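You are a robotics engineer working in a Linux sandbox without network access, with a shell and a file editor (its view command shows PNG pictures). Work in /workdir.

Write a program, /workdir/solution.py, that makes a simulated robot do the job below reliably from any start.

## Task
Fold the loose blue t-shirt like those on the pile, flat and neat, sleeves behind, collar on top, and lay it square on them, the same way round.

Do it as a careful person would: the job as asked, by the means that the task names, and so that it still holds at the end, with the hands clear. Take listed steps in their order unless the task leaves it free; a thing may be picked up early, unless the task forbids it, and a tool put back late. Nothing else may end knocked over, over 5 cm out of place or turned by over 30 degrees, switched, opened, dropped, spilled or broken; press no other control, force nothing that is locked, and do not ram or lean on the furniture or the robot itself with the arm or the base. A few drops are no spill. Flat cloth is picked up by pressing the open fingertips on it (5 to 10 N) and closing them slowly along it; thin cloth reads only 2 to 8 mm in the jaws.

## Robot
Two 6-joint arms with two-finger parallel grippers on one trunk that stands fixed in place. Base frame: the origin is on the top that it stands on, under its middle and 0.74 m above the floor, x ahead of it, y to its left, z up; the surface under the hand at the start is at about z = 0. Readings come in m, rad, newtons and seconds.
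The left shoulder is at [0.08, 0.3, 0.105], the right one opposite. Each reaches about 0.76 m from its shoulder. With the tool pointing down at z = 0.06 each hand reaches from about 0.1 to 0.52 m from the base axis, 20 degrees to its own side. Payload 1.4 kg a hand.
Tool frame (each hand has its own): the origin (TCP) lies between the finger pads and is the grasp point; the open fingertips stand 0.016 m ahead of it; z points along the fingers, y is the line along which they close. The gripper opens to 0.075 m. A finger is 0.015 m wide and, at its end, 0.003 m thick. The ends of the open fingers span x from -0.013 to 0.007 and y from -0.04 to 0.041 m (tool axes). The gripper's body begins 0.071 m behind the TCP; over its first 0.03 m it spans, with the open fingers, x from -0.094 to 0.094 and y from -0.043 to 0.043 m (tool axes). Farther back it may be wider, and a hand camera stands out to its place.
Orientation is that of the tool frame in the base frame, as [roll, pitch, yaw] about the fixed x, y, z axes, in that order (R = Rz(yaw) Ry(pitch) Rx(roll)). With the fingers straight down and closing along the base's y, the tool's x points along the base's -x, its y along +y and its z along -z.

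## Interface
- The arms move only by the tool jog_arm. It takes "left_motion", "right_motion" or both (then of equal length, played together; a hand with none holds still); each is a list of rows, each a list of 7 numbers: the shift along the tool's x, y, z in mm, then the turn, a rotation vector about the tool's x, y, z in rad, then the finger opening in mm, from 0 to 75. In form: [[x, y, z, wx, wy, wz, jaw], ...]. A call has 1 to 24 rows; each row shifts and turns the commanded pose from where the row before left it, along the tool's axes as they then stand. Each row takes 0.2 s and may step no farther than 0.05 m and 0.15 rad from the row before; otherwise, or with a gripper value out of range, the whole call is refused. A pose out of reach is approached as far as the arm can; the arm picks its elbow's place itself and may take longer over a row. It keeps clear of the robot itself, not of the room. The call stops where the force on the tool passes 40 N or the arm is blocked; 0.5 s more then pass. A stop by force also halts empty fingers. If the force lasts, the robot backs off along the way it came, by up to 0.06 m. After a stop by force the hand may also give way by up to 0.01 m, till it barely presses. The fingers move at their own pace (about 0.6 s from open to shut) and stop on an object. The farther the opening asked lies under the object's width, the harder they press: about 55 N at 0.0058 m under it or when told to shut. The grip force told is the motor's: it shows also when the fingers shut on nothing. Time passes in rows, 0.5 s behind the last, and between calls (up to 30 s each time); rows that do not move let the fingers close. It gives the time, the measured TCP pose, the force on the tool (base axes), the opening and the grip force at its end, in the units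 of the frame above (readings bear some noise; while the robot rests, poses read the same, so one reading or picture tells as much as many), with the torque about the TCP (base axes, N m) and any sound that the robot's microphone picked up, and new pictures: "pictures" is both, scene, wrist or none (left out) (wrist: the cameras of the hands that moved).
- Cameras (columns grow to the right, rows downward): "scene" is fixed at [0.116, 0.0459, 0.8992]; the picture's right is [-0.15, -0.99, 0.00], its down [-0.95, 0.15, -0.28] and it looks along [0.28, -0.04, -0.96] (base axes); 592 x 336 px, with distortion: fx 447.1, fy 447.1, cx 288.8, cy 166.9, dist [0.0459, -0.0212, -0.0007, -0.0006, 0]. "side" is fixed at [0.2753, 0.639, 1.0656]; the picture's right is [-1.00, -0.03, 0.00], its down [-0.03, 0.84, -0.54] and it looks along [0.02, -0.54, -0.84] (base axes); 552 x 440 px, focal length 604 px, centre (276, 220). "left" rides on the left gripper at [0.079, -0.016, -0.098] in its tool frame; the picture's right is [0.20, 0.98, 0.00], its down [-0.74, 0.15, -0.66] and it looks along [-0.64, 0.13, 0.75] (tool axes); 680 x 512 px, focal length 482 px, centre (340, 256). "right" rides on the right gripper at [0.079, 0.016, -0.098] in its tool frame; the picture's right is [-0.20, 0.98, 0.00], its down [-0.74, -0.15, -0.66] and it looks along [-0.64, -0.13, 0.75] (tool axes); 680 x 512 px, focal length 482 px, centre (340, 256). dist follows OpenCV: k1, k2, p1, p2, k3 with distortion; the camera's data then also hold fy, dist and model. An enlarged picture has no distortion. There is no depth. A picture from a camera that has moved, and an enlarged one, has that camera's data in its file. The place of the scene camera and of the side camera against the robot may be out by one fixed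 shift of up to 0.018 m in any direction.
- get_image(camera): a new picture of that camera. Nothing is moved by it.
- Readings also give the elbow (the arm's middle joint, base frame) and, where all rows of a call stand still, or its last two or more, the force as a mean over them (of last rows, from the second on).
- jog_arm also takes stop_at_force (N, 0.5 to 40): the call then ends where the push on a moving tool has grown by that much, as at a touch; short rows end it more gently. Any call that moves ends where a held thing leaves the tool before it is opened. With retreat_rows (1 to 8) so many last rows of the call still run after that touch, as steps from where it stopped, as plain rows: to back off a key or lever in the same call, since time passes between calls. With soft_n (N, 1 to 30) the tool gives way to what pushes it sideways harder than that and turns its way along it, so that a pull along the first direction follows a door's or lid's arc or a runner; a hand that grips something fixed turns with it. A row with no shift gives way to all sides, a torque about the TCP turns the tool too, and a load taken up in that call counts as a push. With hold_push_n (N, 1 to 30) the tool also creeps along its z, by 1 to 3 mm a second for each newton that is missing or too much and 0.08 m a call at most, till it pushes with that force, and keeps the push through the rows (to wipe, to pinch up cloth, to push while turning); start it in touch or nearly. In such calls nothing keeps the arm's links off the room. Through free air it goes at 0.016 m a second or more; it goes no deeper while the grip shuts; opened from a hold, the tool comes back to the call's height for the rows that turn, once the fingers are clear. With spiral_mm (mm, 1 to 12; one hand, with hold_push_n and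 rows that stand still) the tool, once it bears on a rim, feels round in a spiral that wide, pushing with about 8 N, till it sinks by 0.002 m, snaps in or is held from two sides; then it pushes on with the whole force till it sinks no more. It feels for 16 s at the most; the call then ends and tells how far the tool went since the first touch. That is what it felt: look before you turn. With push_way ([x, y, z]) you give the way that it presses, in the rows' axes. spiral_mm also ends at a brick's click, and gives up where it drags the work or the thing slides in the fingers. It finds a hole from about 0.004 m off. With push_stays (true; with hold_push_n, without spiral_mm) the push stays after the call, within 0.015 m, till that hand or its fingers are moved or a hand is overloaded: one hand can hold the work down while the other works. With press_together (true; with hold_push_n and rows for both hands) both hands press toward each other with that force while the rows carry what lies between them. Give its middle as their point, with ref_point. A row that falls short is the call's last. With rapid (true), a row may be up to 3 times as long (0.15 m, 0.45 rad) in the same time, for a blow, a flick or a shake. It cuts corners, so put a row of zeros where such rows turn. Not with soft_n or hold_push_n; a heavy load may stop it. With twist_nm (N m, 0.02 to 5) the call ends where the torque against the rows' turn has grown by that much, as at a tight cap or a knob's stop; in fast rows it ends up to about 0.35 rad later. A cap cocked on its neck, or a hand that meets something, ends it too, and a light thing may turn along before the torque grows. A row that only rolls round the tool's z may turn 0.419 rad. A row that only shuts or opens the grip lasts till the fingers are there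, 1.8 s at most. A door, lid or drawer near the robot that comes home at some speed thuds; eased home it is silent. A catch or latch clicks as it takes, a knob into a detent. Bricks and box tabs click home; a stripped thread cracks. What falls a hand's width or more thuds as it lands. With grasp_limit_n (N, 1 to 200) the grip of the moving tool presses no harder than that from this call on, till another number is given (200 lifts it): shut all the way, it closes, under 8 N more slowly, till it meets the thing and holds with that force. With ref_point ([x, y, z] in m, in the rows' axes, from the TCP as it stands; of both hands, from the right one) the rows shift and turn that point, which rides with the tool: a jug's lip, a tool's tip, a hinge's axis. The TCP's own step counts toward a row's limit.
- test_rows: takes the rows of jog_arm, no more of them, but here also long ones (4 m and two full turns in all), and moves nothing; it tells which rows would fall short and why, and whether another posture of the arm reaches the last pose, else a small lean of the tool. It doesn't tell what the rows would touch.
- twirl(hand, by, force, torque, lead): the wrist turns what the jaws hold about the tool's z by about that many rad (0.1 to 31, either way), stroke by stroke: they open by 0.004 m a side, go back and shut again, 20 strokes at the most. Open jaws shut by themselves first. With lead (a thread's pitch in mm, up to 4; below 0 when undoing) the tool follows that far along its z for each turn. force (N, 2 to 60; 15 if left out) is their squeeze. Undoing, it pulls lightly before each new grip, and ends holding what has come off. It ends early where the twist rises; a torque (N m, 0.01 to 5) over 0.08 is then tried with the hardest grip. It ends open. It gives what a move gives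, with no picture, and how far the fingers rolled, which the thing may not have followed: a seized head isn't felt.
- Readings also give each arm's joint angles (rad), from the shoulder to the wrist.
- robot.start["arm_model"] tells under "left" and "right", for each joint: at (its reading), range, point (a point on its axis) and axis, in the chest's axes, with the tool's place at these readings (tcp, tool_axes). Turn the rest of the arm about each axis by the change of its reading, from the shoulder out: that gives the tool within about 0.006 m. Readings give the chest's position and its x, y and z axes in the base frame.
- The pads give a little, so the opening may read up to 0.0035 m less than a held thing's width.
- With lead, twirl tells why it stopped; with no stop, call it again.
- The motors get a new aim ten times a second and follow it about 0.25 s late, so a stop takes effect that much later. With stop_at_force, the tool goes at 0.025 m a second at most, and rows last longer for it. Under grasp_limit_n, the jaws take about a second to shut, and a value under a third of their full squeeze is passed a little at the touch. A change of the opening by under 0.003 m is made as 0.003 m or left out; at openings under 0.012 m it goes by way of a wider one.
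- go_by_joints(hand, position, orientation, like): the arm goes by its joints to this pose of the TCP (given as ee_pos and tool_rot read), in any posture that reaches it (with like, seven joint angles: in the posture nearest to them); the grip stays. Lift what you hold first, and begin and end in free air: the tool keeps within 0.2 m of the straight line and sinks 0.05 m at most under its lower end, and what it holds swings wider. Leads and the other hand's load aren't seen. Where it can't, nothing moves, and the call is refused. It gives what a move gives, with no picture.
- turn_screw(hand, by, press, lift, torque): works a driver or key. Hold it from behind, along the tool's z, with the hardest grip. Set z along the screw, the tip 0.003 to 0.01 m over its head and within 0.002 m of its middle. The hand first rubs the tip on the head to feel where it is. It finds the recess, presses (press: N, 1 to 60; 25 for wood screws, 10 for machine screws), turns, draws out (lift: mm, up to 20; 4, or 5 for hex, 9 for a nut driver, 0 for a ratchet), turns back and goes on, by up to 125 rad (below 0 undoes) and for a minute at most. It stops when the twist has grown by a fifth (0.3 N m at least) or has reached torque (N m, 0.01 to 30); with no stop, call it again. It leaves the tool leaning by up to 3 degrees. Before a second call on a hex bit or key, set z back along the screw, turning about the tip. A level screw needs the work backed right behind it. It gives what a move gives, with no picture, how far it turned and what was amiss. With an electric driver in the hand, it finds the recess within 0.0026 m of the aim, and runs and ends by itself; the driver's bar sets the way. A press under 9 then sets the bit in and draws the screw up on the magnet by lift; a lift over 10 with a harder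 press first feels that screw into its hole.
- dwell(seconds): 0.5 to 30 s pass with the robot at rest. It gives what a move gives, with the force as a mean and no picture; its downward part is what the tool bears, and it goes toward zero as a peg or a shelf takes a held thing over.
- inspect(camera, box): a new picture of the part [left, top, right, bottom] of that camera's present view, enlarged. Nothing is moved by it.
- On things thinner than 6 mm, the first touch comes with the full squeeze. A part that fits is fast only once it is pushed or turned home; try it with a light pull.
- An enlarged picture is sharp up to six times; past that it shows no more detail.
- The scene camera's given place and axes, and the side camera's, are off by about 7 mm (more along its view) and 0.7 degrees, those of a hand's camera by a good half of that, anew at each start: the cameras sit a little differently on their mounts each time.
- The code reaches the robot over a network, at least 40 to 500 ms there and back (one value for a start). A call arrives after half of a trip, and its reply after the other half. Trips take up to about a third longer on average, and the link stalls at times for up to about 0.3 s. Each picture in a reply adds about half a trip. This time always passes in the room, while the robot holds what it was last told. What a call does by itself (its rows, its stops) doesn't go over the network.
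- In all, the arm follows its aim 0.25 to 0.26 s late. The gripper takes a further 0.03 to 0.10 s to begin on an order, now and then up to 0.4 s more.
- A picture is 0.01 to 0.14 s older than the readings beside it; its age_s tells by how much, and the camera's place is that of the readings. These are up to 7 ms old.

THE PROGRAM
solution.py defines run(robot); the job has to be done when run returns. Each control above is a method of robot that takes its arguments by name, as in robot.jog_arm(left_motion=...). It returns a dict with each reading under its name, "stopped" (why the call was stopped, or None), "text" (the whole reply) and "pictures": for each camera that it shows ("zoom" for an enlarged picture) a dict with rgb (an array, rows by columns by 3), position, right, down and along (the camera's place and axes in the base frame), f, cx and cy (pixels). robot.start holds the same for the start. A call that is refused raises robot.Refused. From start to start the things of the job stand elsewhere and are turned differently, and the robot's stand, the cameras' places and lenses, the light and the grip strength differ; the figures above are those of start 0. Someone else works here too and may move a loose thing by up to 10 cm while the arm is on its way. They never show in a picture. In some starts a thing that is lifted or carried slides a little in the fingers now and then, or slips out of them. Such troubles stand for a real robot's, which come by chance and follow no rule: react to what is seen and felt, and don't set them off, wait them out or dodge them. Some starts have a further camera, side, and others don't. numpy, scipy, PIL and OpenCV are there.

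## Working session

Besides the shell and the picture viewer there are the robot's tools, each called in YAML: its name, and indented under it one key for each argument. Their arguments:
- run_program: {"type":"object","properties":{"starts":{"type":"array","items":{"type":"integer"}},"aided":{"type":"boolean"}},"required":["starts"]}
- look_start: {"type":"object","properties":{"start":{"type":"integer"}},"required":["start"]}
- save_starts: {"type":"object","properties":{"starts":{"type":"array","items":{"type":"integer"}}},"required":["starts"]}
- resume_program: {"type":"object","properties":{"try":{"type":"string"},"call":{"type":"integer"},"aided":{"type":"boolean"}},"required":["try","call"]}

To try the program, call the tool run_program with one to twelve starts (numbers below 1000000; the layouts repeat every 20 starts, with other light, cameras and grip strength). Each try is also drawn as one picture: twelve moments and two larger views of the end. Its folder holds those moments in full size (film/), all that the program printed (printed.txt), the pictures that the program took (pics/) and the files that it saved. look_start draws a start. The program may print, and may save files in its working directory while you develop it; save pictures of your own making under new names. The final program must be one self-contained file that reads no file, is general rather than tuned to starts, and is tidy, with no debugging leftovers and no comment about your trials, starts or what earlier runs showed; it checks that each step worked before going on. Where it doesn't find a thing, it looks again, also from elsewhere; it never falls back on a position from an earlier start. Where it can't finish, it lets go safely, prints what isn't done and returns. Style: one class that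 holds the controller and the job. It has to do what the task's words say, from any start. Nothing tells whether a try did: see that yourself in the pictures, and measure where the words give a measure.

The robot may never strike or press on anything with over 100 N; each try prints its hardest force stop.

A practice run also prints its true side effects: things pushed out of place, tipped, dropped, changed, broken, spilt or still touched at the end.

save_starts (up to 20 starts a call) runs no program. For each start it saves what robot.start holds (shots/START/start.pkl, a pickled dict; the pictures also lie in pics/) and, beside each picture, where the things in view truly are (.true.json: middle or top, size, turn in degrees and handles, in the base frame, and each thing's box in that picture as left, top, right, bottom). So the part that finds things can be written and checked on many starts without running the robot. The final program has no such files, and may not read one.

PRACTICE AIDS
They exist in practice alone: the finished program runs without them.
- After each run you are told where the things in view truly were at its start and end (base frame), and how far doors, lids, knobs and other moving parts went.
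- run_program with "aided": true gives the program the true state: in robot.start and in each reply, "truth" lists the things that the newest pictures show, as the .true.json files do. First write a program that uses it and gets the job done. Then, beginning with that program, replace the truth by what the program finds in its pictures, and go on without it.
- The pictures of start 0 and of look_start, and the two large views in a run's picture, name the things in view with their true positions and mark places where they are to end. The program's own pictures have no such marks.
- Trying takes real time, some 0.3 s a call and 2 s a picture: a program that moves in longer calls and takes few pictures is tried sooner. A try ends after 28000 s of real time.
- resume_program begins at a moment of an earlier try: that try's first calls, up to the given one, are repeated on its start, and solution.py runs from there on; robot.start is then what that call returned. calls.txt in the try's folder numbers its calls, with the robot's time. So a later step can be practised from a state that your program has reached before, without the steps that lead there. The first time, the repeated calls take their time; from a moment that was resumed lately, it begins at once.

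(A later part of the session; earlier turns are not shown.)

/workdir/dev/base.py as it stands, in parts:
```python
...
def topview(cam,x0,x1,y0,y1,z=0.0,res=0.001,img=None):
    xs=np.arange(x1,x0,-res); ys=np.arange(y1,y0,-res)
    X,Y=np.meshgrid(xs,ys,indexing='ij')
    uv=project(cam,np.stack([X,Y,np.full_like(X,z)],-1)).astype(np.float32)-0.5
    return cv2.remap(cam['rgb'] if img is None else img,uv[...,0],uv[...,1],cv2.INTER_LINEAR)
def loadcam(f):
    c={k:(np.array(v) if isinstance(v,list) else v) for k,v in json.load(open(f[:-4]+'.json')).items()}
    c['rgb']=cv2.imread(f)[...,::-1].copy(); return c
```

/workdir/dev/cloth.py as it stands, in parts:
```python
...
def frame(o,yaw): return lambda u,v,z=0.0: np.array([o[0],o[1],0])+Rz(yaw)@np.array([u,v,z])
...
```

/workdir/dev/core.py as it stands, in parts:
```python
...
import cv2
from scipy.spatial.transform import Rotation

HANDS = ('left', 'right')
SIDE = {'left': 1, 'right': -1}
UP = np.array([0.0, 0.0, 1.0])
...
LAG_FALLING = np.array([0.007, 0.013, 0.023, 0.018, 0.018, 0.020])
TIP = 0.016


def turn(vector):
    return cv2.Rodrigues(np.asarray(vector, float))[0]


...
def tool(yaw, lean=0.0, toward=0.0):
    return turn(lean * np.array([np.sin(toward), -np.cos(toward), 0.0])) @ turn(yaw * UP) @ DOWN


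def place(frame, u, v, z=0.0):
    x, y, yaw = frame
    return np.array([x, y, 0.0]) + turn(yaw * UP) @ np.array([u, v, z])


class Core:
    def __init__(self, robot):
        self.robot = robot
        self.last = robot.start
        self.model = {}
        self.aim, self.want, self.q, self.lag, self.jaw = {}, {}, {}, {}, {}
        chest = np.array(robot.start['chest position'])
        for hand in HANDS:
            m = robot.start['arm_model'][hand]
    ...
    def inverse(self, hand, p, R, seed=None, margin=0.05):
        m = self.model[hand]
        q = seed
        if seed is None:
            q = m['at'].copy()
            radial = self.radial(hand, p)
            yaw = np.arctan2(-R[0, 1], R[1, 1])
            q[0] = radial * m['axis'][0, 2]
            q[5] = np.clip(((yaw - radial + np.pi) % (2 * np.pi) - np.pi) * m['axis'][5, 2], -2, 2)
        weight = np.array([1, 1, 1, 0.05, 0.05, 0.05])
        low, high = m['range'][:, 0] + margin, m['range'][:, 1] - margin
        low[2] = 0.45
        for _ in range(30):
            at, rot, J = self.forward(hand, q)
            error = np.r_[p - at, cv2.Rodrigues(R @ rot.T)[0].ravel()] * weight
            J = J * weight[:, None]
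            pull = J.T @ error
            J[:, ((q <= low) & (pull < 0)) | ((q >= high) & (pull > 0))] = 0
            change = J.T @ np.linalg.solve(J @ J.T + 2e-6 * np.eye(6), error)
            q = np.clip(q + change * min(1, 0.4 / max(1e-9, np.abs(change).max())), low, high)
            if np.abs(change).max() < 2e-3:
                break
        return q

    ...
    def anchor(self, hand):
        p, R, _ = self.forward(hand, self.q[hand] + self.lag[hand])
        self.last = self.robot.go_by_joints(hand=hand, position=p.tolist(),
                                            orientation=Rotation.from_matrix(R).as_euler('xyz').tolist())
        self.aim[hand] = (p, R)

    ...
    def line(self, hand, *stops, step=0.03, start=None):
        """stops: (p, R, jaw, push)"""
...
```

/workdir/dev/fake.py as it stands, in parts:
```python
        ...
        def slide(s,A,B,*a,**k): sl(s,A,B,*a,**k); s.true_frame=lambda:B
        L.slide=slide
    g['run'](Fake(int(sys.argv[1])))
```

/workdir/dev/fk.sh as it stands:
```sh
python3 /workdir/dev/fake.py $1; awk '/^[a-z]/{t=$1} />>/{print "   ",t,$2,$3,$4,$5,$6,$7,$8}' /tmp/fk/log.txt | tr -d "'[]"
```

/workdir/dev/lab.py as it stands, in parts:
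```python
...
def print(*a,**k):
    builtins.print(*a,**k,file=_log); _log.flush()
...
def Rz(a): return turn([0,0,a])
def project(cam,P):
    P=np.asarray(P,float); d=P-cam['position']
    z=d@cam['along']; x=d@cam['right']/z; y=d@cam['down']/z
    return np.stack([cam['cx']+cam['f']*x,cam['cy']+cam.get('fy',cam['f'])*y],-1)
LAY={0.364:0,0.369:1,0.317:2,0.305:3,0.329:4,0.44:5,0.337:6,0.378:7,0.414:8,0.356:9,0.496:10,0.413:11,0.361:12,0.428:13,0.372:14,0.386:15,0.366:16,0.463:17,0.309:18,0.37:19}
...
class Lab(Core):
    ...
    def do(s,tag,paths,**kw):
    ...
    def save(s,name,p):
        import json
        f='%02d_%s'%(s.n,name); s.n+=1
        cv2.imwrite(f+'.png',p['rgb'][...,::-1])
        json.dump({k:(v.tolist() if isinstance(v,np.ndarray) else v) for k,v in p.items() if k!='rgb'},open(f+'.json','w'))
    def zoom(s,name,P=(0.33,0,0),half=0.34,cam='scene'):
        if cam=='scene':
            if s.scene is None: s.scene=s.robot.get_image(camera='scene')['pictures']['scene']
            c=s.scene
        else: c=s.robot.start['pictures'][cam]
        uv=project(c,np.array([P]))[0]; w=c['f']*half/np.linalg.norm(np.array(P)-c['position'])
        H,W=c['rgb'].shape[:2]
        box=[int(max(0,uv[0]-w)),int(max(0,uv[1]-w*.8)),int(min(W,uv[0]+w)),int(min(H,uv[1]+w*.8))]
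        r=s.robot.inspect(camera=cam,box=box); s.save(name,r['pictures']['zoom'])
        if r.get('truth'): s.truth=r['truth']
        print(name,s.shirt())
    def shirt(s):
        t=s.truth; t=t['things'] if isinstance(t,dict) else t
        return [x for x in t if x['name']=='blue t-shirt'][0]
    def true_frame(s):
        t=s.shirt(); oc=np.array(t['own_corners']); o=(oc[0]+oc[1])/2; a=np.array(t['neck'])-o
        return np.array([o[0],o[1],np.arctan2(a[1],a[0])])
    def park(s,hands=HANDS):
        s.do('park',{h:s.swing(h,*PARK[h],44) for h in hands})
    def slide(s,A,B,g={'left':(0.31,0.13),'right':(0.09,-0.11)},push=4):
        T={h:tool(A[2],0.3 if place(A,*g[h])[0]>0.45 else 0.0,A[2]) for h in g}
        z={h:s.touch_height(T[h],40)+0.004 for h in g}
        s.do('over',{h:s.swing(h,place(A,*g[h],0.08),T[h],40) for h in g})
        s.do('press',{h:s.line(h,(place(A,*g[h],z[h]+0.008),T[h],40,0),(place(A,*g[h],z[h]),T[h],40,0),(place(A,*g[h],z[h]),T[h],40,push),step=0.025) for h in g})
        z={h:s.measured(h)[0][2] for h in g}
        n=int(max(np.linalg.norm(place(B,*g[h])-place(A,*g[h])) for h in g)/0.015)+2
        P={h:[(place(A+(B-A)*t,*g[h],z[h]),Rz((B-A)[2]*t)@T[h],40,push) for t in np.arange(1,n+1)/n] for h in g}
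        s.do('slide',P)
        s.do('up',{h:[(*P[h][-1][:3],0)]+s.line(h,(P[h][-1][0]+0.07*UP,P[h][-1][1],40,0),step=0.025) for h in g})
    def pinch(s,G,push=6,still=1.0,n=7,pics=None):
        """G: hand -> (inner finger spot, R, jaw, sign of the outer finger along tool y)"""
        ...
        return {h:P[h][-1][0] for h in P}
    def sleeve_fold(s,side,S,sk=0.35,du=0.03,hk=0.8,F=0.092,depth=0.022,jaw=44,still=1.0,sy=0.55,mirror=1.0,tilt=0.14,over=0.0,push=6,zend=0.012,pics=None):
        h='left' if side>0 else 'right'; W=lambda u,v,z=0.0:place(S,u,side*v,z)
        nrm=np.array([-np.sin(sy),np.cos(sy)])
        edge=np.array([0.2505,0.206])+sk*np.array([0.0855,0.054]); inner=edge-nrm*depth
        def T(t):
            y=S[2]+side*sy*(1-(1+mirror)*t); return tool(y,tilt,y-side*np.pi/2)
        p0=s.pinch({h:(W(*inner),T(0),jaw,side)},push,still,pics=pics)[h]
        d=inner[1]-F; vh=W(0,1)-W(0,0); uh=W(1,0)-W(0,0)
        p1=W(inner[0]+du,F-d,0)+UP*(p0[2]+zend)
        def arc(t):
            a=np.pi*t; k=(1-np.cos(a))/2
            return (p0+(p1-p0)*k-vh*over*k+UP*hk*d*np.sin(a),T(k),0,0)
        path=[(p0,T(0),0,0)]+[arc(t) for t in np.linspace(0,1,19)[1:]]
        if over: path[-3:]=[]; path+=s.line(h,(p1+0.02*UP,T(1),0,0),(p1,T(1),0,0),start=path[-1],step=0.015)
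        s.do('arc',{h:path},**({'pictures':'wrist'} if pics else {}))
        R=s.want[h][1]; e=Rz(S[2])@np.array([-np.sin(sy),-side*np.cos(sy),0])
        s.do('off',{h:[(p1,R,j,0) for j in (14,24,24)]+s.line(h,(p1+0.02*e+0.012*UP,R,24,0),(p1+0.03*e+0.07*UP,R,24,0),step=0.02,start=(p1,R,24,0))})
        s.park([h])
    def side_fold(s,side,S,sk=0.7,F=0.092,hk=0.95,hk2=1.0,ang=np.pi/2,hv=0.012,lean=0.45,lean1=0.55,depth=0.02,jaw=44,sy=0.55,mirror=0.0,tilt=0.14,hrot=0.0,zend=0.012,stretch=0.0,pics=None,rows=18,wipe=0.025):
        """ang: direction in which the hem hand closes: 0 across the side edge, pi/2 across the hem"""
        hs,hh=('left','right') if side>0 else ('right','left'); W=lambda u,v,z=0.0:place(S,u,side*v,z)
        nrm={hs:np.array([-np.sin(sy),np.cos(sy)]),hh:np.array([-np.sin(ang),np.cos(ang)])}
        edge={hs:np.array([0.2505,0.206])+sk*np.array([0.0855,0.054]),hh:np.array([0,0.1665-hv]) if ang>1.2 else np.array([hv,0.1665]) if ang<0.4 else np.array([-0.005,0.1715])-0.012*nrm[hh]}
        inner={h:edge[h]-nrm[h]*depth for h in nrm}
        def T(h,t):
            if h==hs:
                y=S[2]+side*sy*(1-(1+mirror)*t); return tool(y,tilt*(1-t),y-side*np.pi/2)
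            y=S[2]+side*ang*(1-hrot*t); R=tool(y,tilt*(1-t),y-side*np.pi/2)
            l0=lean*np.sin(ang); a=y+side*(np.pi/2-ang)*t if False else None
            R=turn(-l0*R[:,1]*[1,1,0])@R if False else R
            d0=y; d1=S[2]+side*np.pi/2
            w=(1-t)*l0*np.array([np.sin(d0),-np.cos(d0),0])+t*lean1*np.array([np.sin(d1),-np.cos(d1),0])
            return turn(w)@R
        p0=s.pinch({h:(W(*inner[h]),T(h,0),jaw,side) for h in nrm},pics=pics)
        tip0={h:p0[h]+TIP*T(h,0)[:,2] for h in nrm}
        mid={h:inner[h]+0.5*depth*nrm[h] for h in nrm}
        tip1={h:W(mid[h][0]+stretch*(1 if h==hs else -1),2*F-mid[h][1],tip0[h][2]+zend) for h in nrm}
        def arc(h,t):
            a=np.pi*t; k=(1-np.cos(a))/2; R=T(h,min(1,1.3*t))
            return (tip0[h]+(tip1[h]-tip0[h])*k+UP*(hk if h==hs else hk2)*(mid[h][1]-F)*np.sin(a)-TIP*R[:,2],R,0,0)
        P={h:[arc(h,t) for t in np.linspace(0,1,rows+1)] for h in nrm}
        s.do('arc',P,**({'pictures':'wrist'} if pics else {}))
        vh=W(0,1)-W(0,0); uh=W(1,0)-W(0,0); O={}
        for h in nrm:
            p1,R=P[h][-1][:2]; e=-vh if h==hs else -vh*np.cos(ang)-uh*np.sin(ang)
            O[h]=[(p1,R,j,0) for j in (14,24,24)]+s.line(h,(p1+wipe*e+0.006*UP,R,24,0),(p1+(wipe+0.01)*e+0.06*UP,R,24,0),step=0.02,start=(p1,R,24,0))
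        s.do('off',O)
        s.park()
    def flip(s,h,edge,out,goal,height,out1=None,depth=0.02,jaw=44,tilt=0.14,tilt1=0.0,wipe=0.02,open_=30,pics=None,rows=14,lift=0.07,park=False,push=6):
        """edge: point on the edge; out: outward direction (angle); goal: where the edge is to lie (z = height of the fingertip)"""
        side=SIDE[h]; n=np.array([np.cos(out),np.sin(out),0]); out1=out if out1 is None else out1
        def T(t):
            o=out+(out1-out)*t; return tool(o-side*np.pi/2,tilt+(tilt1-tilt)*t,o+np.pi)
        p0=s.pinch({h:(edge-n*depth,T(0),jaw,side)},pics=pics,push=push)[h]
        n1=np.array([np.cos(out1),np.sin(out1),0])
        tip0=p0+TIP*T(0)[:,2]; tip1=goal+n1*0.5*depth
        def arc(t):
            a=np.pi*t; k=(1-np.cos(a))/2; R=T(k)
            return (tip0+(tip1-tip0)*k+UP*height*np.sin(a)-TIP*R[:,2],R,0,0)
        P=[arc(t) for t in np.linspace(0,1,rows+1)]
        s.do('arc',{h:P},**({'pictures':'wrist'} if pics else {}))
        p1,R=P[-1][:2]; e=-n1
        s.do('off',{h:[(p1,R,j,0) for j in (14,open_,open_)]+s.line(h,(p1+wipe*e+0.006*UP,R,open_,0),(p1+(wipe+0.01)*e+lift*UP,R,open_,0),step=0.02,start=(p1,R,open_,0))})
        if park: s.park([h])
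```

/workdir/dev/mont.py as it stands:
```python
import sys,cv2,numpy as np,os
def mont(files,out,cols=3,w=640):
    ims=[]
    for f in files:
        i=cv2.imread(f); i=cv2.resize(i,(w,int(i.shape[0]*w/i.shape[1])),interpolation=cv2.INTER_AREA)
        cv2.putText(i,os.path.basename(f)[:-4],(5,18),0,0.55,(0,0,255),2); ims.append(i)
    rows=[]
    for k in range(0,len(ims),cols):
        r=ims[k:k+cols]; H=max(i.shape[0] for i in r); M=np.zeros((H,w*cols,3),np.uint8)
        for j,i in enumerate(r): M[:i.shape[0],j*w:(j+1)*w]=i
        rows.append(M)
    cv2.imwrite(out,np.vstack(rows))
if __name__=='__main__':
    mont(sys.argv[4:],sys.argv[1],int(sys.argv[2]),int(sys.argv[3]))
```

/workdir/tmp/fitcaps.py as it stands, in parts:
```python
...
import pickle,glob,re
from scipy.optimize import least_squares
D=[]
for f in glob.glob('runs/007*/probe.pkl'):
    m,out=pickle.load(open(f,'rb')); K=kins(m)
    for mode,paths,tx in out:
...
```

View /workdir/tmp/m.png

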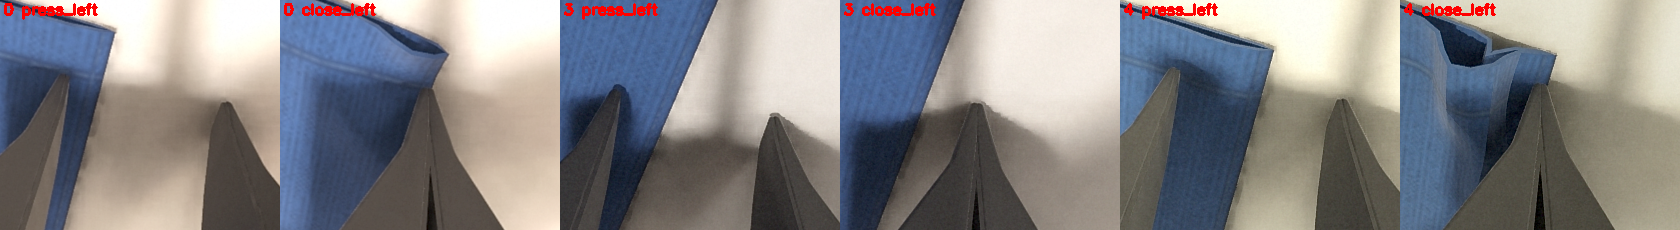

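```bash
cd /workdir; python3 - <<'E'
s=open('dev/core.py').read()
s=s.replace("from scipy.spatial.transform import Rotation\n","from scipy.optimize import least_squares\nfrom scipy.spatial import cKDTree\nfrom scipy.spatial.transform import Rotation\n")
s=s.replace("TIP = 0.016\n","""TIP = 0.016
HALF_OUTLINE = np.array([(0, 0), (0, 0.1665), (0.263, 0.1675), (0.2505, 0.206), (0.336, 0.260), (0.349, 0.253),
                         (0.393, 0.178), (0.436, 0.074), (0.451, 0.054), (0.441, 0.038), (0.435, 0)])
OUTLINE = np.r_[HALF_OUTLINE, HALF_OUTLINE[-2:0:-1] * [1, -1]]
""")
s=s.replace("class Core:",'''def flat_turn(angle):
    return np.array([[np.cos(angle), -np.sin(angle)], [np.sin(angle), np.cos(angle)]])


def into(frame, points):
    return (points - frame[:2]) @ flat_turn(frame[2])


def along(polygon, spacing):
    ends = zip(polygon, np.roll(polygon, -1, 0))
    return np.concatenate([np.linspace(a, b, int(np.linalg.norm(b - a) / spacing) + 1, endpoint=False) for a, b in ends])


def project(camera, points):
    offset = np.asarray(points, float) - camera['position']
    depth = np.maximum(offset @ camera['along'], 1e-6)
    x, y = offset @ camera['right'] / depth, offset @ camera['down'] / depth
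    if 'dist' in camera:
        k1, k2, p1, p2, k3 = camera['dist']
        r2 = np.minimum(x * x + y * y, 1.5)
        gain = 1 + r2 * (k1 + r2 * (k2 + r2 * k3))
        x, y = x * gain + 2 * p1 * x * y + p2 * (r2 + 2 * x * x), y * gain + p1 * (r2 + 2 * y * y) + 2 * p2 * x * y
    return np.stack([camera['cx'] + camera['f'] * x, camera['cy'] + camera.get('fy', camera['f']) * y], -1)


def top_view(camera, low, high, z, cell):
    """The picture laid on the plane at height z: rows along x, columns along y, black where unseen."""
    x, y = np.meshgrid(np.arange(low[0], high[0], cell), np.arange(low[1], high[1], cell), indexing='ij')
    pixel = np.clip(project(camera, np.stack([x, y, np.full_like(x, z)], -1)) - 0.5, -9, 1e4).astype(np.float32)
    return cv2.remap(camera['rgb'], pixel[..., 0], pixel[..., 1], cv2.INTER_LINEAR)


def blueness(rgb):
    rgb = cv2.GaussianBlur(rgb.astype(np.float32), (0, 0), 0.8)
    return (rgb[..., 2] - rgb[..., 0]) / (rgb.sum(-1) + 30)


class Core:''')
open('dev/core.py','w').write(s)
s=open('dev/lab.py').read()
i=s.index('def project(cam,P):'); j=s.index('LAY=')
s=s[:i]+s[j:]
s=s.replace("s.save(name,r['pictures']['zoom'])","s.save(name,r['pictures']['zoom']); s.pic=r['pictures']['zoom']")
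i=s.index('    def side_fold('); j=s.index('    def flip(')
s=s[:i]+s[j:]
i=s.index('    def sleeve_fold('); j=s.index('    def flip(')
s=s[:i]
s=s.replace("def slide(s,A,B,g={'left':(0.31,0.13),'right':(0.09,-0.11)},push=4):\n","""def slide(s,A,B,g=None,push=3,spread=0.003):
        if g is None:
            g={}
            for h in HANDS:
                v=0.135*SIDE[h]; m=(place(B,0.25,v)-place(A,0.25,v))[0]
                g[h]=(0.24+0.08*np.clip(m/0.05,-1,1),v)
""").replace("place(A+(B-A)*t,*g[h],z[h])","place(A+(B-A)*t,g[h][0],g[h][1]+SIDE[h]*spread*min(1,3*t),z[h])")
s+='''    fix=(np.eye(2),np.zeros(2))
    def contour(s,z=0.003,near=(0.35,0.0)):
        low=np.array([0.03,-0.42]); cell=0.0015
        b=blueness(top_view(s.pic,low,(0.75,0.36),z,cell)); m=(b>0.09).astype(np.uint8)
        m=cv2.morphologyEx(m,cv2.MORPH_OPEN,np.ones((3,3)))
        cs=[c[:,0,::-1]*cell+low for c in cv2.findContours(m,cv2.RETR_EXTERNAL,cv2.CHAIN_APPROX_NONE)[0] if len(c)>150]
        c=min(cs,key=lambda c:np.linalg.norm(c.mean(0)-near))
        return c@s.fix[0].T+s.fix[1]
    def fit(s,c,S):
        tree=cKDTree(along(OUTLINE,0.001))
        r=least_squares(lambda x:tree.query(into(x,c[::4])/x[3])[0],[*S,1.0],loss='cauchy',f_scale=0.003,x_scale=[1,1,3,3],diff_step=None)
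        return r.x,np.mean(r.fun<0.004)
    def calib(s):
        T=s.true_frame(); x,q=s.fit(s.contour(),T); A=flat_turn(T[2]-x[2])/x[3]; s.fix=(A,T[:2]-A@x[:2]); print('calib',x,T,q)
    def widths(s,S,us=(0.02,0.12,0.22,0.32,0.40)):
        c=into(S,s.contour(0.006)); o=[]
        for u in us:
            v=c[abs(c[:,0]-u)<0.004,1]; o.append((int(v.max()*1000),int(v.min()*1000)) if len(v) else None)
        print('W',o,'u %.0f %.0f'%(c[:,0].min()*1000,c[:,0].max()*1000)); return c
    def let_go(s,E,wipe=0.02,open_=30,lift=0.07):
        O={}
        for h,(p1,R,e) in E.items():
            O[h]=[(p1,R,j,0) for j in (14,open_,open_)]+s.line(h,(p1+wipe*e+0.006*UP,R,open_,0),(p1+(wipe+0.005)*e+lift*UP,R,open_,0),step=0.02,start=(p1,R,open_,0))
        s.do('off',O)
    def sleeve(s,h,S,sk=0.65,sh=0.045,du=0.0,bow=0.0,F=0.10,y1=0.0,pics=None,rows=16):
        side=SIDE[h]; W=lambda u,v,z=0.0:place(S,u,side*v,z); depth=0.022
        e=np.array([0.2505,0.206])+sk*np.array([0.0855,0.054]); n=np.array([-0.523,0.852])
        def T(t):
            y=S[2]+side*(0.55+(y1-0.55)*t); return tool(y,0.12*(1-t),y-side*np.pi/2)
        p0=s.pinch({h:(W(*(e-n*depth)),T(0),40,side)},push=4,pics=pics)[h]
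        tip0=p0+TIP*T(0)[:,2]; tip1=W(e[0]+du,2*F-e[1]+0.01,0.016 if side>0 else 0.022); uh=W(1,0)-W(0,0); vh=W(0,1)-W(0,0)
        def arc(t):
            a=np.pi*t; k=(1-np.cos(a))/2; R=T(k)
            return (tip0+(tip1-tip0)*k+(UP*sh-uh*bow)*np.sin(a)-TIP*R[:,2],R,0,0)
        P=[arc(t) for t in np.linspace(0,1,rows+1)]
        s.do('arc',{h:P}); s.let_go({h:(*P[-1][:2],-vh)}); s.park([h])
    def half(s,S,hands,v=0.07,lean=0.45,height=0.07,end=0.43,tilt=0.14,depth=0.026,lean1=0.3,zend=0.03,rows=20,pics=1,wipe=0.015):
        def T(h,t):
            side=SIDE[h]; y=S[2]-side*np.pi/2
            return turn(place([0,0,S[2]],0,-1)*(tilt+(lean1-tilt)*t))@tool(y,lean,y)
        p0=s.pinch({h:(place(S,depth,SIDE[h]*v),T(h,0),42,-SIDE[h]) for h in hands},push=4,pics=pics)
        uh=place([0,0,S[2]],1,0); P={}
        for h in hands:
            tip0=p0[h]+TIP*T(h,0)[:,2]; tip1=place(S,end-0.01,SIDE[h]*v,zend); P[h]=[]
            for t in np.linspace(0,1,rows+1):
                a=np.pi*t; k=(1-np.cos(a))/2; R=T(h,k)
                P[h].append((tip0+(tip1-tip0)*k+UP*height*np.sin(a)-TIP*R[:,2],R,0,0))
        s.do('arc',P,pictures='wrist'); s.let_go({h:(*P[h][-1][:2],uh) for h in hands},wipe=wipe,lift=0.06)
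        s.park(hands)
'''
open('dev/lab.py','w').write(s)
E
cat > dev/e11.py <<'E'
def run(robot):
    b=Lab(robot); k=LAY[b.shirt()['centre'][0]]
    A={0:dict(),1:dict(sh=0.03),2:dict(sk=0.75,du=0.012,bow=0.015),3:dict(sk=0.55),4:dict(du=0.012,bow=0.02),5:dict(sk=0.75,du=0.022,bow=0.03),
       6:dict(sk=0.55,sh=0.03,du=0.005,bow=0.01),7:dict(y1=-0.5),8:dict(sh=0.06,du=0.012,bow=0.035),9:dict(sk=0.75,du=0.012),10:dict(sk=0.65,y1=0.5),11:dict(sk=0.8,du=0.02,bow=0.02,sh=0.03)}[k]
    H={0:dict(hands=HANDS),1:dict(hands=HANDS,height=0.12),2:dict(hands=HANDS,height=0.04),3:dict(hands=HANDS,lean=0.38,v=0.075),4:dict(hands=HANDS,v=0.062,lean=0.5),5:dict(hands=HANDS,height=0.16)}.get(k) or \
      dict(hands=['left'],v=0.0,lean=0.1,height={6:0.04,7:0.07,8:0.1,9:0.14,10:0.055,11:0.085}[k],tilt=0.1)
    print(A,H)
    for h in HANDS: b.anchor(h)
    B=np.array([0.135,0,0.0])
    b.slide(b.true_frame(),B); b.park(); b.zoom('flat'); b.calib()
    S=b.true_frame(); print(S)
    for h in HANDS: b.sleeve(h,S,**A)
    b.zoom('sides'); c=b.widths(S)
    S2=S.copy(); S2[:2]=place(S,np.median(c[(c[:,0]<0.05)&(abs(c[:,1])<0.05),0]),(c[c[:,0]<0.04,1].max()+c[c[:,0]<0.04,1].min())/2)[:2]
    if len(H['hands'])==1:
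        B=np.array([0.155,-0.07,0.3]); b.slide(S2,B,{'left':(0.33,0.05),'right':(0.08,-0.05)},spread=0); b.park(['right']); S2=B
    b.half(S2,**H); b.zoom('half'); b.widths(S2,(0.25,0.33,0.41))
E
cat dev/core.py dev/lab.py dev/e11.py > solution.py
python3 - <<'E'
s=open('/workdir/dev/fake.py').read()
s=s.replace("        L.slide=slide\n","        L.slide=slide; L.calib=lambda s:0; L.widths=lambda s,*a:np.array([[0,0.1],[0,-0.1],[0,0]])\n")
open('/workdir/dev/fake.py','w').write(s)
E
for k in 0 3 4 5 9; do echo $k; sh dev/fk.sh $k | tail -n 6; done; for k in 2 3 10 16; do sh dev/fk.sh $k 2>/dev/null| head -n 5; done
```

```text
0
    over n21 ik0 pair20 body49 tab84 xmax432 ymin-429
    press n4 ik0 pair13 body41 tab30 xmax172 ymin-417
    close n9 ik0 pair15 body43 tab27 xmax199 ymin-400
    arc n21 ik0 pair11 body66 tab33 xmax603 ymin-405
    off n7 ik0 pair29 body177 tab43 xmax624 ymin-345
    park n23 ik0 pair58 body68 tab117 xmax625 ymin-349
3
    over n21 ik0 pair-1 body51 tab92 xmax433 ymin-417
    press n4 ik0 pair-8 body41 tab38 xmax172 ymin-406
    close n9 ik0 pair-7 body43 tab35 xmax199 ymin-389
    arc n21 ik0 pair-10 body64 tab40 xmax603 ymin-395
    off n7 ik0 pair23 body177 tab51 xmax623 ymin-345
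    park n23 ik0 pair53 body68 tab125 xmax627 ymin-349
4
    over n22 ik0 pair21 body52 tab78 xmax433 ymin-432
    press n4 ik0 pair19 body45 tab24 xmax170 ymin-421
    close n9 ik0 pair21 body47 tab21 xmax199 ymin-403
    arc n21 ik0 pair6 body71 tab27 xmax603 ymin-407
    off n7 ik0 pair24 body177 tab37 xmax624 ymin-345
    park n23 ik0 pair54 body68 tab111 xmax625 ymin-349
5
    over n21 ik0 pair20 body49 tab84 xmax433 ymin-429
    press n4 ik0 pair13 body41 tab30 xmax172 ymin-417
    close n9 ik0 pair15 body43 tab27 xmax199 ymin-400
    arc n21 ik0 pair11 body64 tab33 xmax603 ymin-413
    off n7 ik0 pair29 body177 tab43 xmax624 ymin-345
    park n23 ik0 pair58 body68 tab117 xmax625 ymin-349
9
    over n15 ik0 pair81 body87 tab125 xmax540 ymin-209
    press n4 ik0 pair76 body64 tab62 xmax205 ymin-212
    close n9 ik0 pair83 body69 tab60 xmax230 ymin-209
    arc n21 ik0 pair85 body89 tab68 xmax602 ymin-202
    off n9 ik0 pair263 body148 tab13 xmax610 ymin-52
    park n20 ik0 pair302 body73 tab84 xmax640 ymin-17
    over n5 ik0 pair136 body117 tab141 xmax563 ymin-345
    press n5 ik0 pair134 body141 tab74 xmax530 ymin-345
    slide n8 ik0 pair148 body157 tab76 xmax613 ymin-345
    up n4 ik0 pair161 body110 tab87 xmax612 ymin-345
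    park n11 ik0 pair246 body73 tab164 xmax593 ymin-349
    over n6 ik0 pair129 body115 tab147 xmax572 ymin-345
    press n5 ik0 pair129 body146 tab73 xmax537 ymin-345
    slide n8 ik0 pair143 body157 tab74 xmax611 ymin-345
    up n4 ik0 pair149 body110 tab87 xmax609 ymin-345
    park n12 ik0 pair254 body73 tab165 xmax608 ymin-349
    over n7 ik0 pair131 body107 tab138 xmax607 ymin-345
    press n5 ik0 pair134 body128 tab74 xmax596 ymin-345
    slide n12 ik0 pair123 body138 tab79 xmax581 ymin-345
    up n4 ik0 pair120 body129 tab85 xmax442 ymin-345
    park n10 ik0 pair227 body68 tab163 xmax472 ymin-349
```

```bash
cd /workdir; python3 dev/fake.py 9; tail -16 /tmp/fk/log.txt | cut -c1-120 | grep -v '>>'; for k in 18 3 2 4; do python3 dev/mont.py tmp/w$k.png 1 400 shots/$k/pics/000_side.png; done; python3 dev/mont.py tmp/m.png 4 470 shots/{18,3,2,4}/pics/000_side.png
```

```text
press rt1 t61.2 
    l p[151.2 -64.1  17. ] err[-6.7  3.3 -1.6] rot[ 1.5  1.7 -1.5] F[0, 0, 0] w42.0 g0 
close rt1 t63.8 
    l p[176.1 -57.5  17. ] err[-1.7  3.8  2.1] rot[ 0.9  1.6 -0.8] F[0, 0, 0] w2.0 g0 
arc rt1 t68.8 
    l p[552.3  60.1  60.1] err[ 1.   5.8 14.9] rot[-1.  -3.  -0.3] F[0, 0, 0] w2.0 g0 
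off rt2 t71.4 
    l p[509.6  99.9  24. ] err[-60.7  39.7 -81.2] rot[ 7.6 12.2 -2.9] F[0, 0, 0] w30.0 g0 
park rt2 t76.2 
    l p[222.  468.8 129. ] err[ 2.  -1.2 -1. ] rot[-0.1 -1.5  1.4] F[0, 0, 0] w44.0 g0 
half {'name': 'blue t-shirt', 'centre': [0.356, -0.066, 0.002], 'corners': [[0.488, 0.177, 0.003], [0.137, 0.116, 0.002]
```

View /workdir/tmp/m.png

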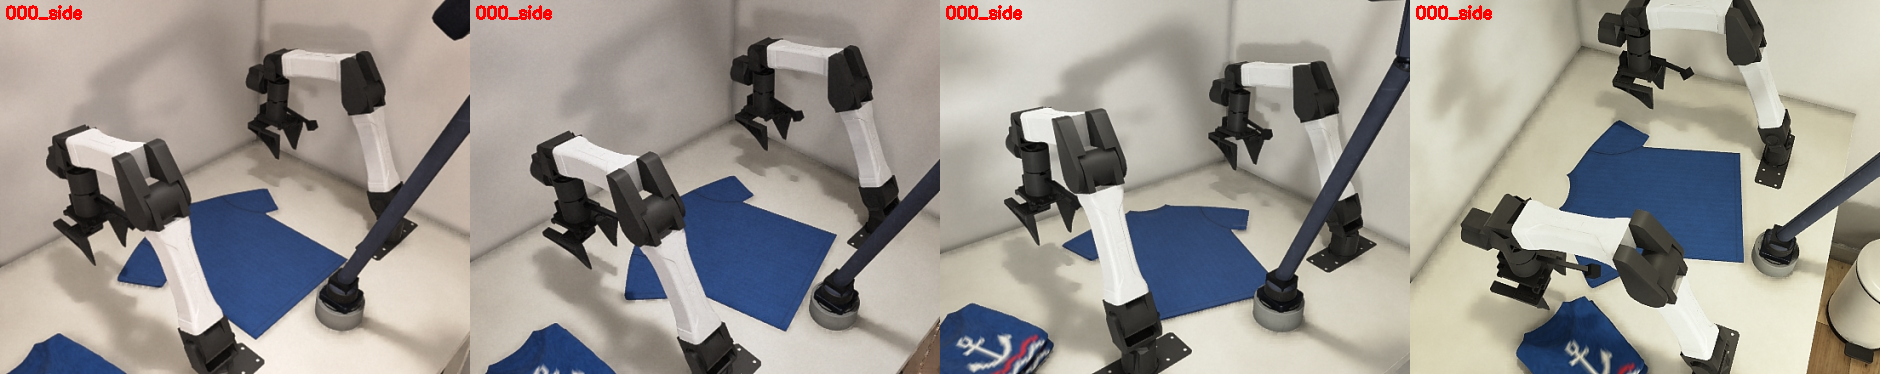

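```bash
cd /workdir; python3 - <<'E'
s=open('dev/core.py').read()
old=s[s.index("            pull = J.T @ error"):s.index("            if np.abs(change).max() < 2e-3:")]
new='''            change = lsq_linear(np.r_[J, 1e-3 * np.eye(6)], np.r_[error, np.zeros(6)], method='bvls',
                                bounds=(np.maximum(low - q, -0.4), np.minimum(high - q, 0.4))).x
            q = q + change
'''
s=s.replace(old,new).replace("import least_squares","import least_squares, lsq_linear").replace("        low[2] = 0.45\n","        low[2] = 0.45\n        q = np.clip(q, low, high)\n")
open('dev/core.py','w').write(s)
E
cat dev/core.py dev/lab.py dev/e11.py > solution.py; time sh dev/fk.sh 9 | tail -n 3; tail -9 /tmp/fk/log.txt | cut -c1-120 | grep -v '>>'
python3 - <<'E'
import sys; sys.path.insert(0,'dev')
from base import *
ims=[]
for n in range(20):
    r=[]
    for c in ('scene','side'):
        cam=loadcam('shots/%d/pics/000_%s.png'%(n,c)); i=topview(cam,0.5,0.9,-0.62,0.3,0,0.005)[...,::-1].astype(np.float32)
        g=i.mean(-1); m=np.median(g[g>0]); i=np.clip(128+(i-m)*3,0,255).astype(np.uint8); r.append(i)
    i=np.hstack(r)
    for x in (0.6,0.7,0.8): i[int((0.9-x)/0.005),::4]=(0,0,255)
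    for y in (-0.4,-0.5): 
        for o in (0,184): i[::4,o+int((0.3-y)/0.005)]=(0,0,255)
    cv2.putText(i,str(n),(3,14),0,0.5,(0,200,0),2); ims.append(np.pad(i,((2,2),(4,4),(0,0))))
cv2.imwrite('tmp/m.png',np.vstack([np.hstack(ims[k:k+4]) for k in range(0,20,4)]))
E
```

```text
    arc n21 ik0 pair85 body89 tab68 xmax607 ymin-202
    off n7 ik0 pair265 body177 tab84 xmax610 ymin-55
    park n20 ik0 pair296 body68 tab138 xmax626 ymin-12
    l p[559.4  54.9  46. ] err[8.2 0.6 0.8] rot[-1.6 -3.6 -0.5] F[0, 0, 0] w2.0 g0 
off rt1 t71.0 
    l p[573.8  60.7 118.7] err[ 3.5  0.5 13.5] rot[ -5.5 -10.8  -3.6] F[0, 0, 0] w30.0 g0 
park rt1 t75.8 
    l p[216.  462.4 129.7] err[-4.  -7.6 -0.3] rot[-1.6 -0.   1.4] F[0, 0, 0] w44.0 g0 
half {'name': 'blue t-shirt', 'centre': [0.356, -0.066, 0.002], 'corners': [[0.488, 0.177, 0.003], [0.137, 0.116, 0.002]
real	0m2.388s
user	0m2.433s
sys	0m0.123s
```

View /workdir/tmp/m.png

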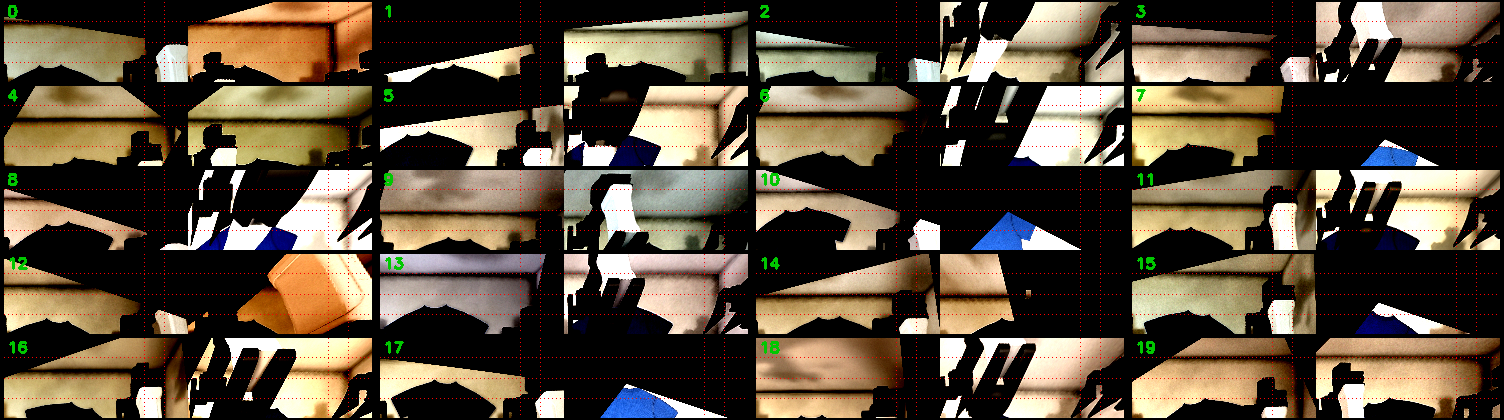

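```bash
cd /workdir; sed -i 's/3:dict(hands=HANDS,lean=0.38,v=0.075)/3:dict(hands=HANDS,lean=0.45,v=0.078)/; s/4:dict(hands=HANDS,v=0.062,lean=0.5)/4:dict(hands=HANDS,v=0.068,lean=0.52)/' dev/e11.py; sed -i 's/def half(s,S,hands,v=0.07,lean=0.45/def half(s,S,hands,v=0.073,lean=0.48/' dev/lab.py; cat dev/core.py dev/lab.py dev/e11.py > solution.py; sh dev/fk.sh 0 | tail -n 6
```

```text
    over n21 ik0 pair39 body45 tab80 xmax432 ymin-438
    press n4 ik0 pair33 body38 tab26 xmax170 ymin-427
    close n9 ik0 pair35 body40 tab23 xmax200 ymin-410
    arc n21 ik0 pair24 body63 tab29 xmax603 ymin-413
    off n7 ik0 pair42 body177 tab39 xmax624 ymin-345
    park n23 ik0 pair71 body68 tab113 xmax624 ymin-349
```

run_program:
  starts: [0,1,2,3,4,5,6,7,8,9,10,11]
  aided: true

```text
start 0: the program ran to its end; ended at 78 s after 28 calls; force stops 1, the hardest at 40 N; side effects: none; picture: runs/013_start0/film.png
truly, at the start (base frame, m): blue t-shirt middle [0.364, 0.051, 0.002], its own corners (two of the hem, then the upper outer ends) [[0.141, -0.126, 0.002], [0.125, 0.207, 0.002], [0.467, 0.309, 0.003], [0.491, -0.195, 0.003]], the middle of its top edge [0.567, 0.061, 0.002], 100% lying open; folded blue t-shirt middle [0.236, 0.496, 0.031], turned -62.0 degrees; folded blue t-shirt middle [0.239, 0.484, 0.01], turned -64.0 degrees
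truly, at the end (base frame, m): blue t-shirt middle [0.443, 0.015, 0.013], its own corners (two of the hem, then the upper outer ends) [[0.346, 0.078, 0.018], [0.571, 0.06, 0.032], [0.457, -0.024, 0.018], [0.485, 0.011, 0.028]], the middle of its top edge [0.573, 0.01, 0.002], 32% lying open; folded blue t-shirt middle [0.236, 0.496, 0.031], turned -62.0 degrees; folded blue t-shirt middle [0.239, 0.484, 0.01], turned -64.0 degrees

start 1: the program ran to its end; ended at 65 s after 28 calls; force stops 0; side effects: none; picture: runs/013_start1/film.png
truly, at the start (base frame, m): blue t-shirt middle [0.369, -0.043, 0.002], its own corners (two of the hem, then the upper outer ends) [[0.165, -0.242, 0.002], [0.115, 0.087, 0.002], [0.445, 0.224, 0.003], [0.52, -0.275, 0.003]], the middle of its top edge [0.57, -0.013, 0.002], 100% lying open; folded blue t-shirt middle [0.235, 0.492, 0.031], turned -84.0 degrees; folded blue t-shirt middle [0.237, 0.488, 0.01], turned -87.0 degrees
truly, at the end (base frame, m): blue t-shirt middle [0.473, -0.002, 0.012], its own corners (two of the hem, then the upper outer ends) [[0.612, -0.073, 0.018], [0.599, 0.079, 0.011], [0.475, -0.026, 0.016], [0.473, 0.036, 0.016]], the middle of its top edge [0.563, -0.002, 0.002], 30% lying open; folded blue t-shirt middle [0.235, 0.492, 0.031], turned -84.0 degrees; folded blue t-shirt middle [0.237, 0.488, 0.01], turned -87.0 degrees

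start 2: the program ran to its end; ended at 66 s after 28 calls; force stops 0; side effects: none; picture: runs/013_start2/film.png
truly, at the start (base frame, m): blue t-shirt middle [0.317, 0.018, 0.002], its own corners (two of the hem, then the upper outer ends) [[0.046, -0.072, 0.002], [0.145, 0.246, 0.002], [0.502, 0.225, 0.003], [0.351, -0.257, 0.003]], the middle of its top edge [0.51, -0.042, 0.002], 100% lying open; folded blue t-shirt middle [0.255, 0.529, 0.031], turned -62.0 degrees; folded blue t-shirt middle [0.257, 0.517, 0.01], turned -65.0 degrees
truly, at the end (base frame, m): blue t-shirt middle [0.448, 0.006, 0.015], its own corners (two of the hem, then the upper outer ends) [[0.427, 0.075, 0.033], [0.549, 0.054, 0.028], [0.483, -0.021, 0.013], [0.49, 0.052, 0.012]], the middle of its top edge [0.575, -0.008, 0.002], 27% lying open; folded blue t-shirt middle [0.255, 0.529, 0.031], turned -62.0 degrees; folded blue t-shirt middle [0.257, 0.517, 0.01], turned -65.0 degrees

start 3: the program ran to its end; ended at 75 s after 28 calls; force stops 1, the hardest at 40 N; side effects: none; picture: runs/013_start3/film.png
truly, at the start (base frame, m): blue t-shirt middle [0.305, 0.012, 0.002], its own corners (two of the hem, then the upper outer ends) [[0.124, -0.209, 0.002], [0.038, 0.112, 0.002], [0.35, 0.285, 0.003], [0.481, -0.202, 0.003]], the middle of its top edge [0.501, 0.064, 0.002], 100% lying open; folded blue t-shirt middle [0.277, 0.518, 0.031], turned -85.0 degrees; folded blue t-shirt middle [0.279, 0.513, 0.01], turned -87.0 degrees
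truly, at the end (base frame, m): blue t-shirt middle [0.456, 0.006, 0.013], its own corners (two of the hem, then the upper outer ends) [[0.597, -0.023, 0.016], [0.568, 0.079, 0.015], [0.448, -0.051, 0.012], [0.472, 0.049, 0.011]], the middle of its top edge [0.554, 0.001, 0.002], 28% lying open; folded blue t-shirt middle [0.277, 0.518, 0.031], turned -85.0 degrees; folded blue t-shirt middle [0.279, 0.513, 0.01], turned -87.0 degrees

start 4: the program ran to its end; ended at 70 s after 29 calls; force stops 1, the hardest at 40 N; side effects: none; picture: runs/013_start4/film.png
truly, at the start (base frame, m): blue t-shirt middle [0.329, -0.058, 0.002], its own corners (two of the hem, then the upper outer ends) [[0.153, -0.283, 0.002], [0.06, 0.037, 0.002], [0.369, 0.216, 0.003], [0.509, -0.269, 0.003]], the middle of its top edge [0.524, -0.002, 0.002], 100% lying open; folded blue t-shirt middle [0.317, 0.372, 0.031], turned -115.0 degrees; folded blue t-shirt middle [0.31, 0.37, 0.01], turned -118.0 degrees
truly, at the end (base frame, m): blue t-shirt middle [0.465, -0.007, 0.013], its own corners (two of the hem, then the upper outer ends) [[0.582, -0.039, 0.021], [0.575, 0.063, 0.028], [0.487, -0.081, 0.01], [0.48, 0.057, 0.01]], the middle of its top edge [0.57, -0.004, 0.002], 25% lying open; folded blue t-shirt middle [0.317, 0.372, 0.031], turned -115.0 degrees; folded blue t-shirt middle [0.31, 0.37, 0.01], turned -118.0 degrees

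start 5: the program ran to its end; ended at 75 s after 28 calls; force stops 1, the hardest at 40 N; side effects: none; picture: runs/013_start5/film.png
truly, at the start (base frame, m): blue t-shirt middle [0.44, 0.081, 0.002], its own corners (two of the hem, then the upper outer ends) [[0.233, -0.115, 0.002], [0.188, 0.215, 0.002], [0.52, 0.346, 0.003], [0.588, -0.154, 0.003]], the middle of its top edge [0.641, 0.108, 0.002], 100% lying open; folded blue t-shirt middle [0.241, 0.469, 0.031], turned -74.0 degrees; folded blue t-shirt middle [0.243, 0.466, 0.01], turned -77.0 degrees
truly, at the end (base frame, m): blue t-shirt middle [0.469, 0.012, 0.012], its own corners (two of the hem, then the upper outer ends) [[0.583, -0.037, 0.028], [0.596, 0.051, 0.013], [0.493, -0.01, 0.014], [0.475, 0.061, 0.016]], the middle of its top edge [0.568, 0.014, 0.002], 27% lying open; folded blue t-shirt middle [0.241, 0.469, 0.031], turned -74.0 degrees; folded blue t-shirt middle [0.243, 0.466, 0.01], turned -77.0 degrees

start 6: the program ran to its end; ended at 77 s after 33 calls; force stops 0; side effects: none; picture: runs/013_start6/film.png
truly, at the start (base frame, m): blue t-shirt middle [0.337, -0.035, 0.002], its own corners (two of the hem, then the upper outer ends) [[0.08, -0.158, 0.002], [0.139, 0.17, 0.002], [0.495, 0.193, 0.003], [0.405, -0.304, 0.003]], the middle of its top edge [0.537, -0.071, 0.002], 100% lying open; folded blue t-shirt middle [0.297, 0.416, 0.031], turned -104.0 degrees; folded blue t-shirt middle [0.293, 0.407, 0.01], turned -107.0 degrees
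truly, at the end (base frame, m): blue t-shirt middle [0.381, 0.003, 0.009], its own corners (two of the hem, then the upper outer ends) [[0.169, -0.116, 0.007], [0.171, 0.003, 0.022], [0.499, 0.036, 0.01], [0.478, 0.082, 0.02]], the middle of its top edge [0.571, 0.061, 0.002], 47% lying open; folded blue t-shirt middle [0.297, 0.416, 0.031], turned -104.0 degrees; folded blue t-shirt middle [0.293, 0.407, 0.01], turned -107.0 degrees

start 7: the program ran to its end; ended at 76 s after 33 calls; force stops 0; side effects: none; picture: runs/013_start7/film.png
truly, at the start (base frame, m): blue t-shirt middle [0.378, 0.01, 0.002], its own corners (two of the hem, then the upper outer ends) [[0.202, -0.215, 0.002], [0.109, 0.105, 0.002], [0.418, 0.284, 0.003], [0.558, -0.201, 0.003]], the middle of its top edge [0.573, 0.066, 0.002], 100% lying open; folded blue t-shirt middle [0.24, 0.534, 0.031], turned -61.0 degrees; folded blue t-shirt middle [0.242, 0.523, 0.01], turned -64.0 degrees
truly, at the end (base frame, m): blue t-shirt middle [0.463, 0.024, 0.013], its own corners (two of the hem, then the upper outer ends) [[0.49, 0.041, 0.02], [0.485, 0.04, 0.024], [0.49, -0.018, 0.013], [0.471, 0.054, 0.014]], the middle of its top edge [0.575, 0.048, 0.002], 29% lying open; folded blue t-shirt middle [0.24, 0.534, 0.031], turned -61.0 degrees; folded blue t-shirt middle [0.242, 0.523, 0.01], turned -64.0 degrees

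start 8: the program ran to its end; ended at 79 s after 33 calls; force stops 0; side effects: none; picture: runs/013_start8/film.png
truly, at the start (base frame, m): blue t-shirt middle [0.414, 0.0, 0.002], its own corners (two of the hem, then the upper outer ends) [[0.208, -0.198, 0.002], [0.161, 0.132, 0.002], [0.492, 0.266, 0.003], [0.563, -0.234, 0.003]], the middle of its top edge [0.615, 0.028, 0.002], 100% lying open; folded blue t-shirt middle [0.241, 0.47, 0.031], turned -96.0 degrees; folded blue t-shirt middle [0.239, 0.457, 0.01], turned -99.0 degrees
truly, at the end (base frame, m): blue t-shirt middle [0.379, 0.0, 0.007], its own corners (two of the hem, then the upper outer ends) [[0.175, -0.118, 0.007], [0.15, 0.015, 0.006], [0.489, 0.003, 0.018], [0.467, 0.094, 0.015]], the middle of its top edge [0.573, 0.05, 0.002], 51% lying open; folded blue t-shirt middle [0.241, 0.47, 0.031], turned -96.0 degrees; folded blue t-shirt middle [0.239, 0.457, 0.01], turned -99.0 degrees

start 9: the program ran to its end; ended at 78 s after 33 calls; force stops 0; side effects: none; picture: runs/013_start9/film.png
truly, at the start (base frame, m): blue t-shirt middle [0.356, -0.066, 0.002], its own corners (two of the hem, then the upper outer ends) [[0.113, -0.216, 0.002], [0.137, 0.116, 0.002], [0.488, 0.177, 0.003], [0.453, -0.326, 0.003]], the middle of its top edge [0.558, -0.081, 0.002], 100% lying open; folded blue t-shirt middle [0.313, 0.448, 0.031], turned -87.0 degrees; folded blue t-shirt middle [0.313, 0.441, 0.01], turned -90.0 degrees
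truly, at the end (base frame, m): blue t-shirt middle [0.464, 0.024, 0.014], its own corners (two of the hem, then the upper outer ends) [[0.495, 0.058, 0.012], [0.521, 0.033, 0.026], [0.501, 0.005, 0.013], [0.479, 0.074, 0.014]], the middle of its top edge [0.573, 0.056, 0.002], 27% lying open; folded blue t-shirt middle [0.313, 0.448, 0.031], turned -87.0 degrees; folded blue t-shirt middle [0.313, 0.441, 0.01], turned -90.0 degrees

start 10: the program ran to its end; ended at 85 s after 33 calls; force stops 0; side effects: none; picture: runs/013_start10/film.png
truly, at the start (base frame, m): blue t-shirt middle [0.496, 0.056, 0.002], its own corners (two of the hem, then the upper outer ends) [[0.292, -0.144, 0.002], [0.242, 0.186, 0.002], [0.57, 0.321, 0.002], [0.648, -0.176, 0.003]], the middle of its top edge [0.697, 0.087, 0.002], 100% lying open; folded blue t-shirt middle [0.27, 0.468, 0.031], turned -122.0 degrees; folded blue t-shirt middle [0.263, 0.466, 0.01], turned -125.0 degrees
truly, at the end (base frame, m): blue t-shirt middle [0.455, 0.013, 0.015], its own corners (two of the hem, then the upper outer ends) [[0.506, 0.041, 0.016], [0.461, 0.02, 0.024], [0.49, -0.054, 0.015], [0.477, 0.08, 0.023]], the middle of its top edge [0.579, 0.037, 0.002], 27% lying open; folded blue t-shirt middle [0.27, 0.468, 0.031], turned -122.0 degrees; folded blue t-shirt middle [0.263, 0.466, 0.01], turned -125.0 degrees

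start 11: the program ran to its end; ended at 78 s after 33 calls; force stops 0; side effects: none; picture: runs/013_start11/film.png
truly, at the start (base frame, m): blue t-shirt middle [0.413, 0.043, 0.002], its own corners (two of the hem, then the upper outer ends) [[0.189, -0.133, 0.002], [0.175, 0.199, 0.002], [0.517, 0.3, 0.003], [0.539, -0.204, 0.003]], the middle of its top edge [0.616, 0.052, 0.002], 100% lying open; folded blue t-shirt middle [0.28, 0.39, 0.031], turned -75.0 degrees; folded blue t-shirt middle [0.282, 0.387, 0.01], turned -77.0 degrees
truly, at the end (base frame, m): blue t-shirt middle [0.382, -0.004, 0.008], its own corners (two of the hem, then the upper outer ends) [[0.179, -0.129, 0.007], [0.152, 0.021, 0.006], [0.498, 0.016, 0.01], [0.495, 0.061, 0.015]], the middle of its top edge [0.574, 0.046, 0.002], 53% lying open; folded blue t-shirt middle [0.28, 0.39, 0.031], turned -75.0 degrees; folded blue t-shirt middle [0.282, 0.387, 0.01], turned -77.0 degrees
```

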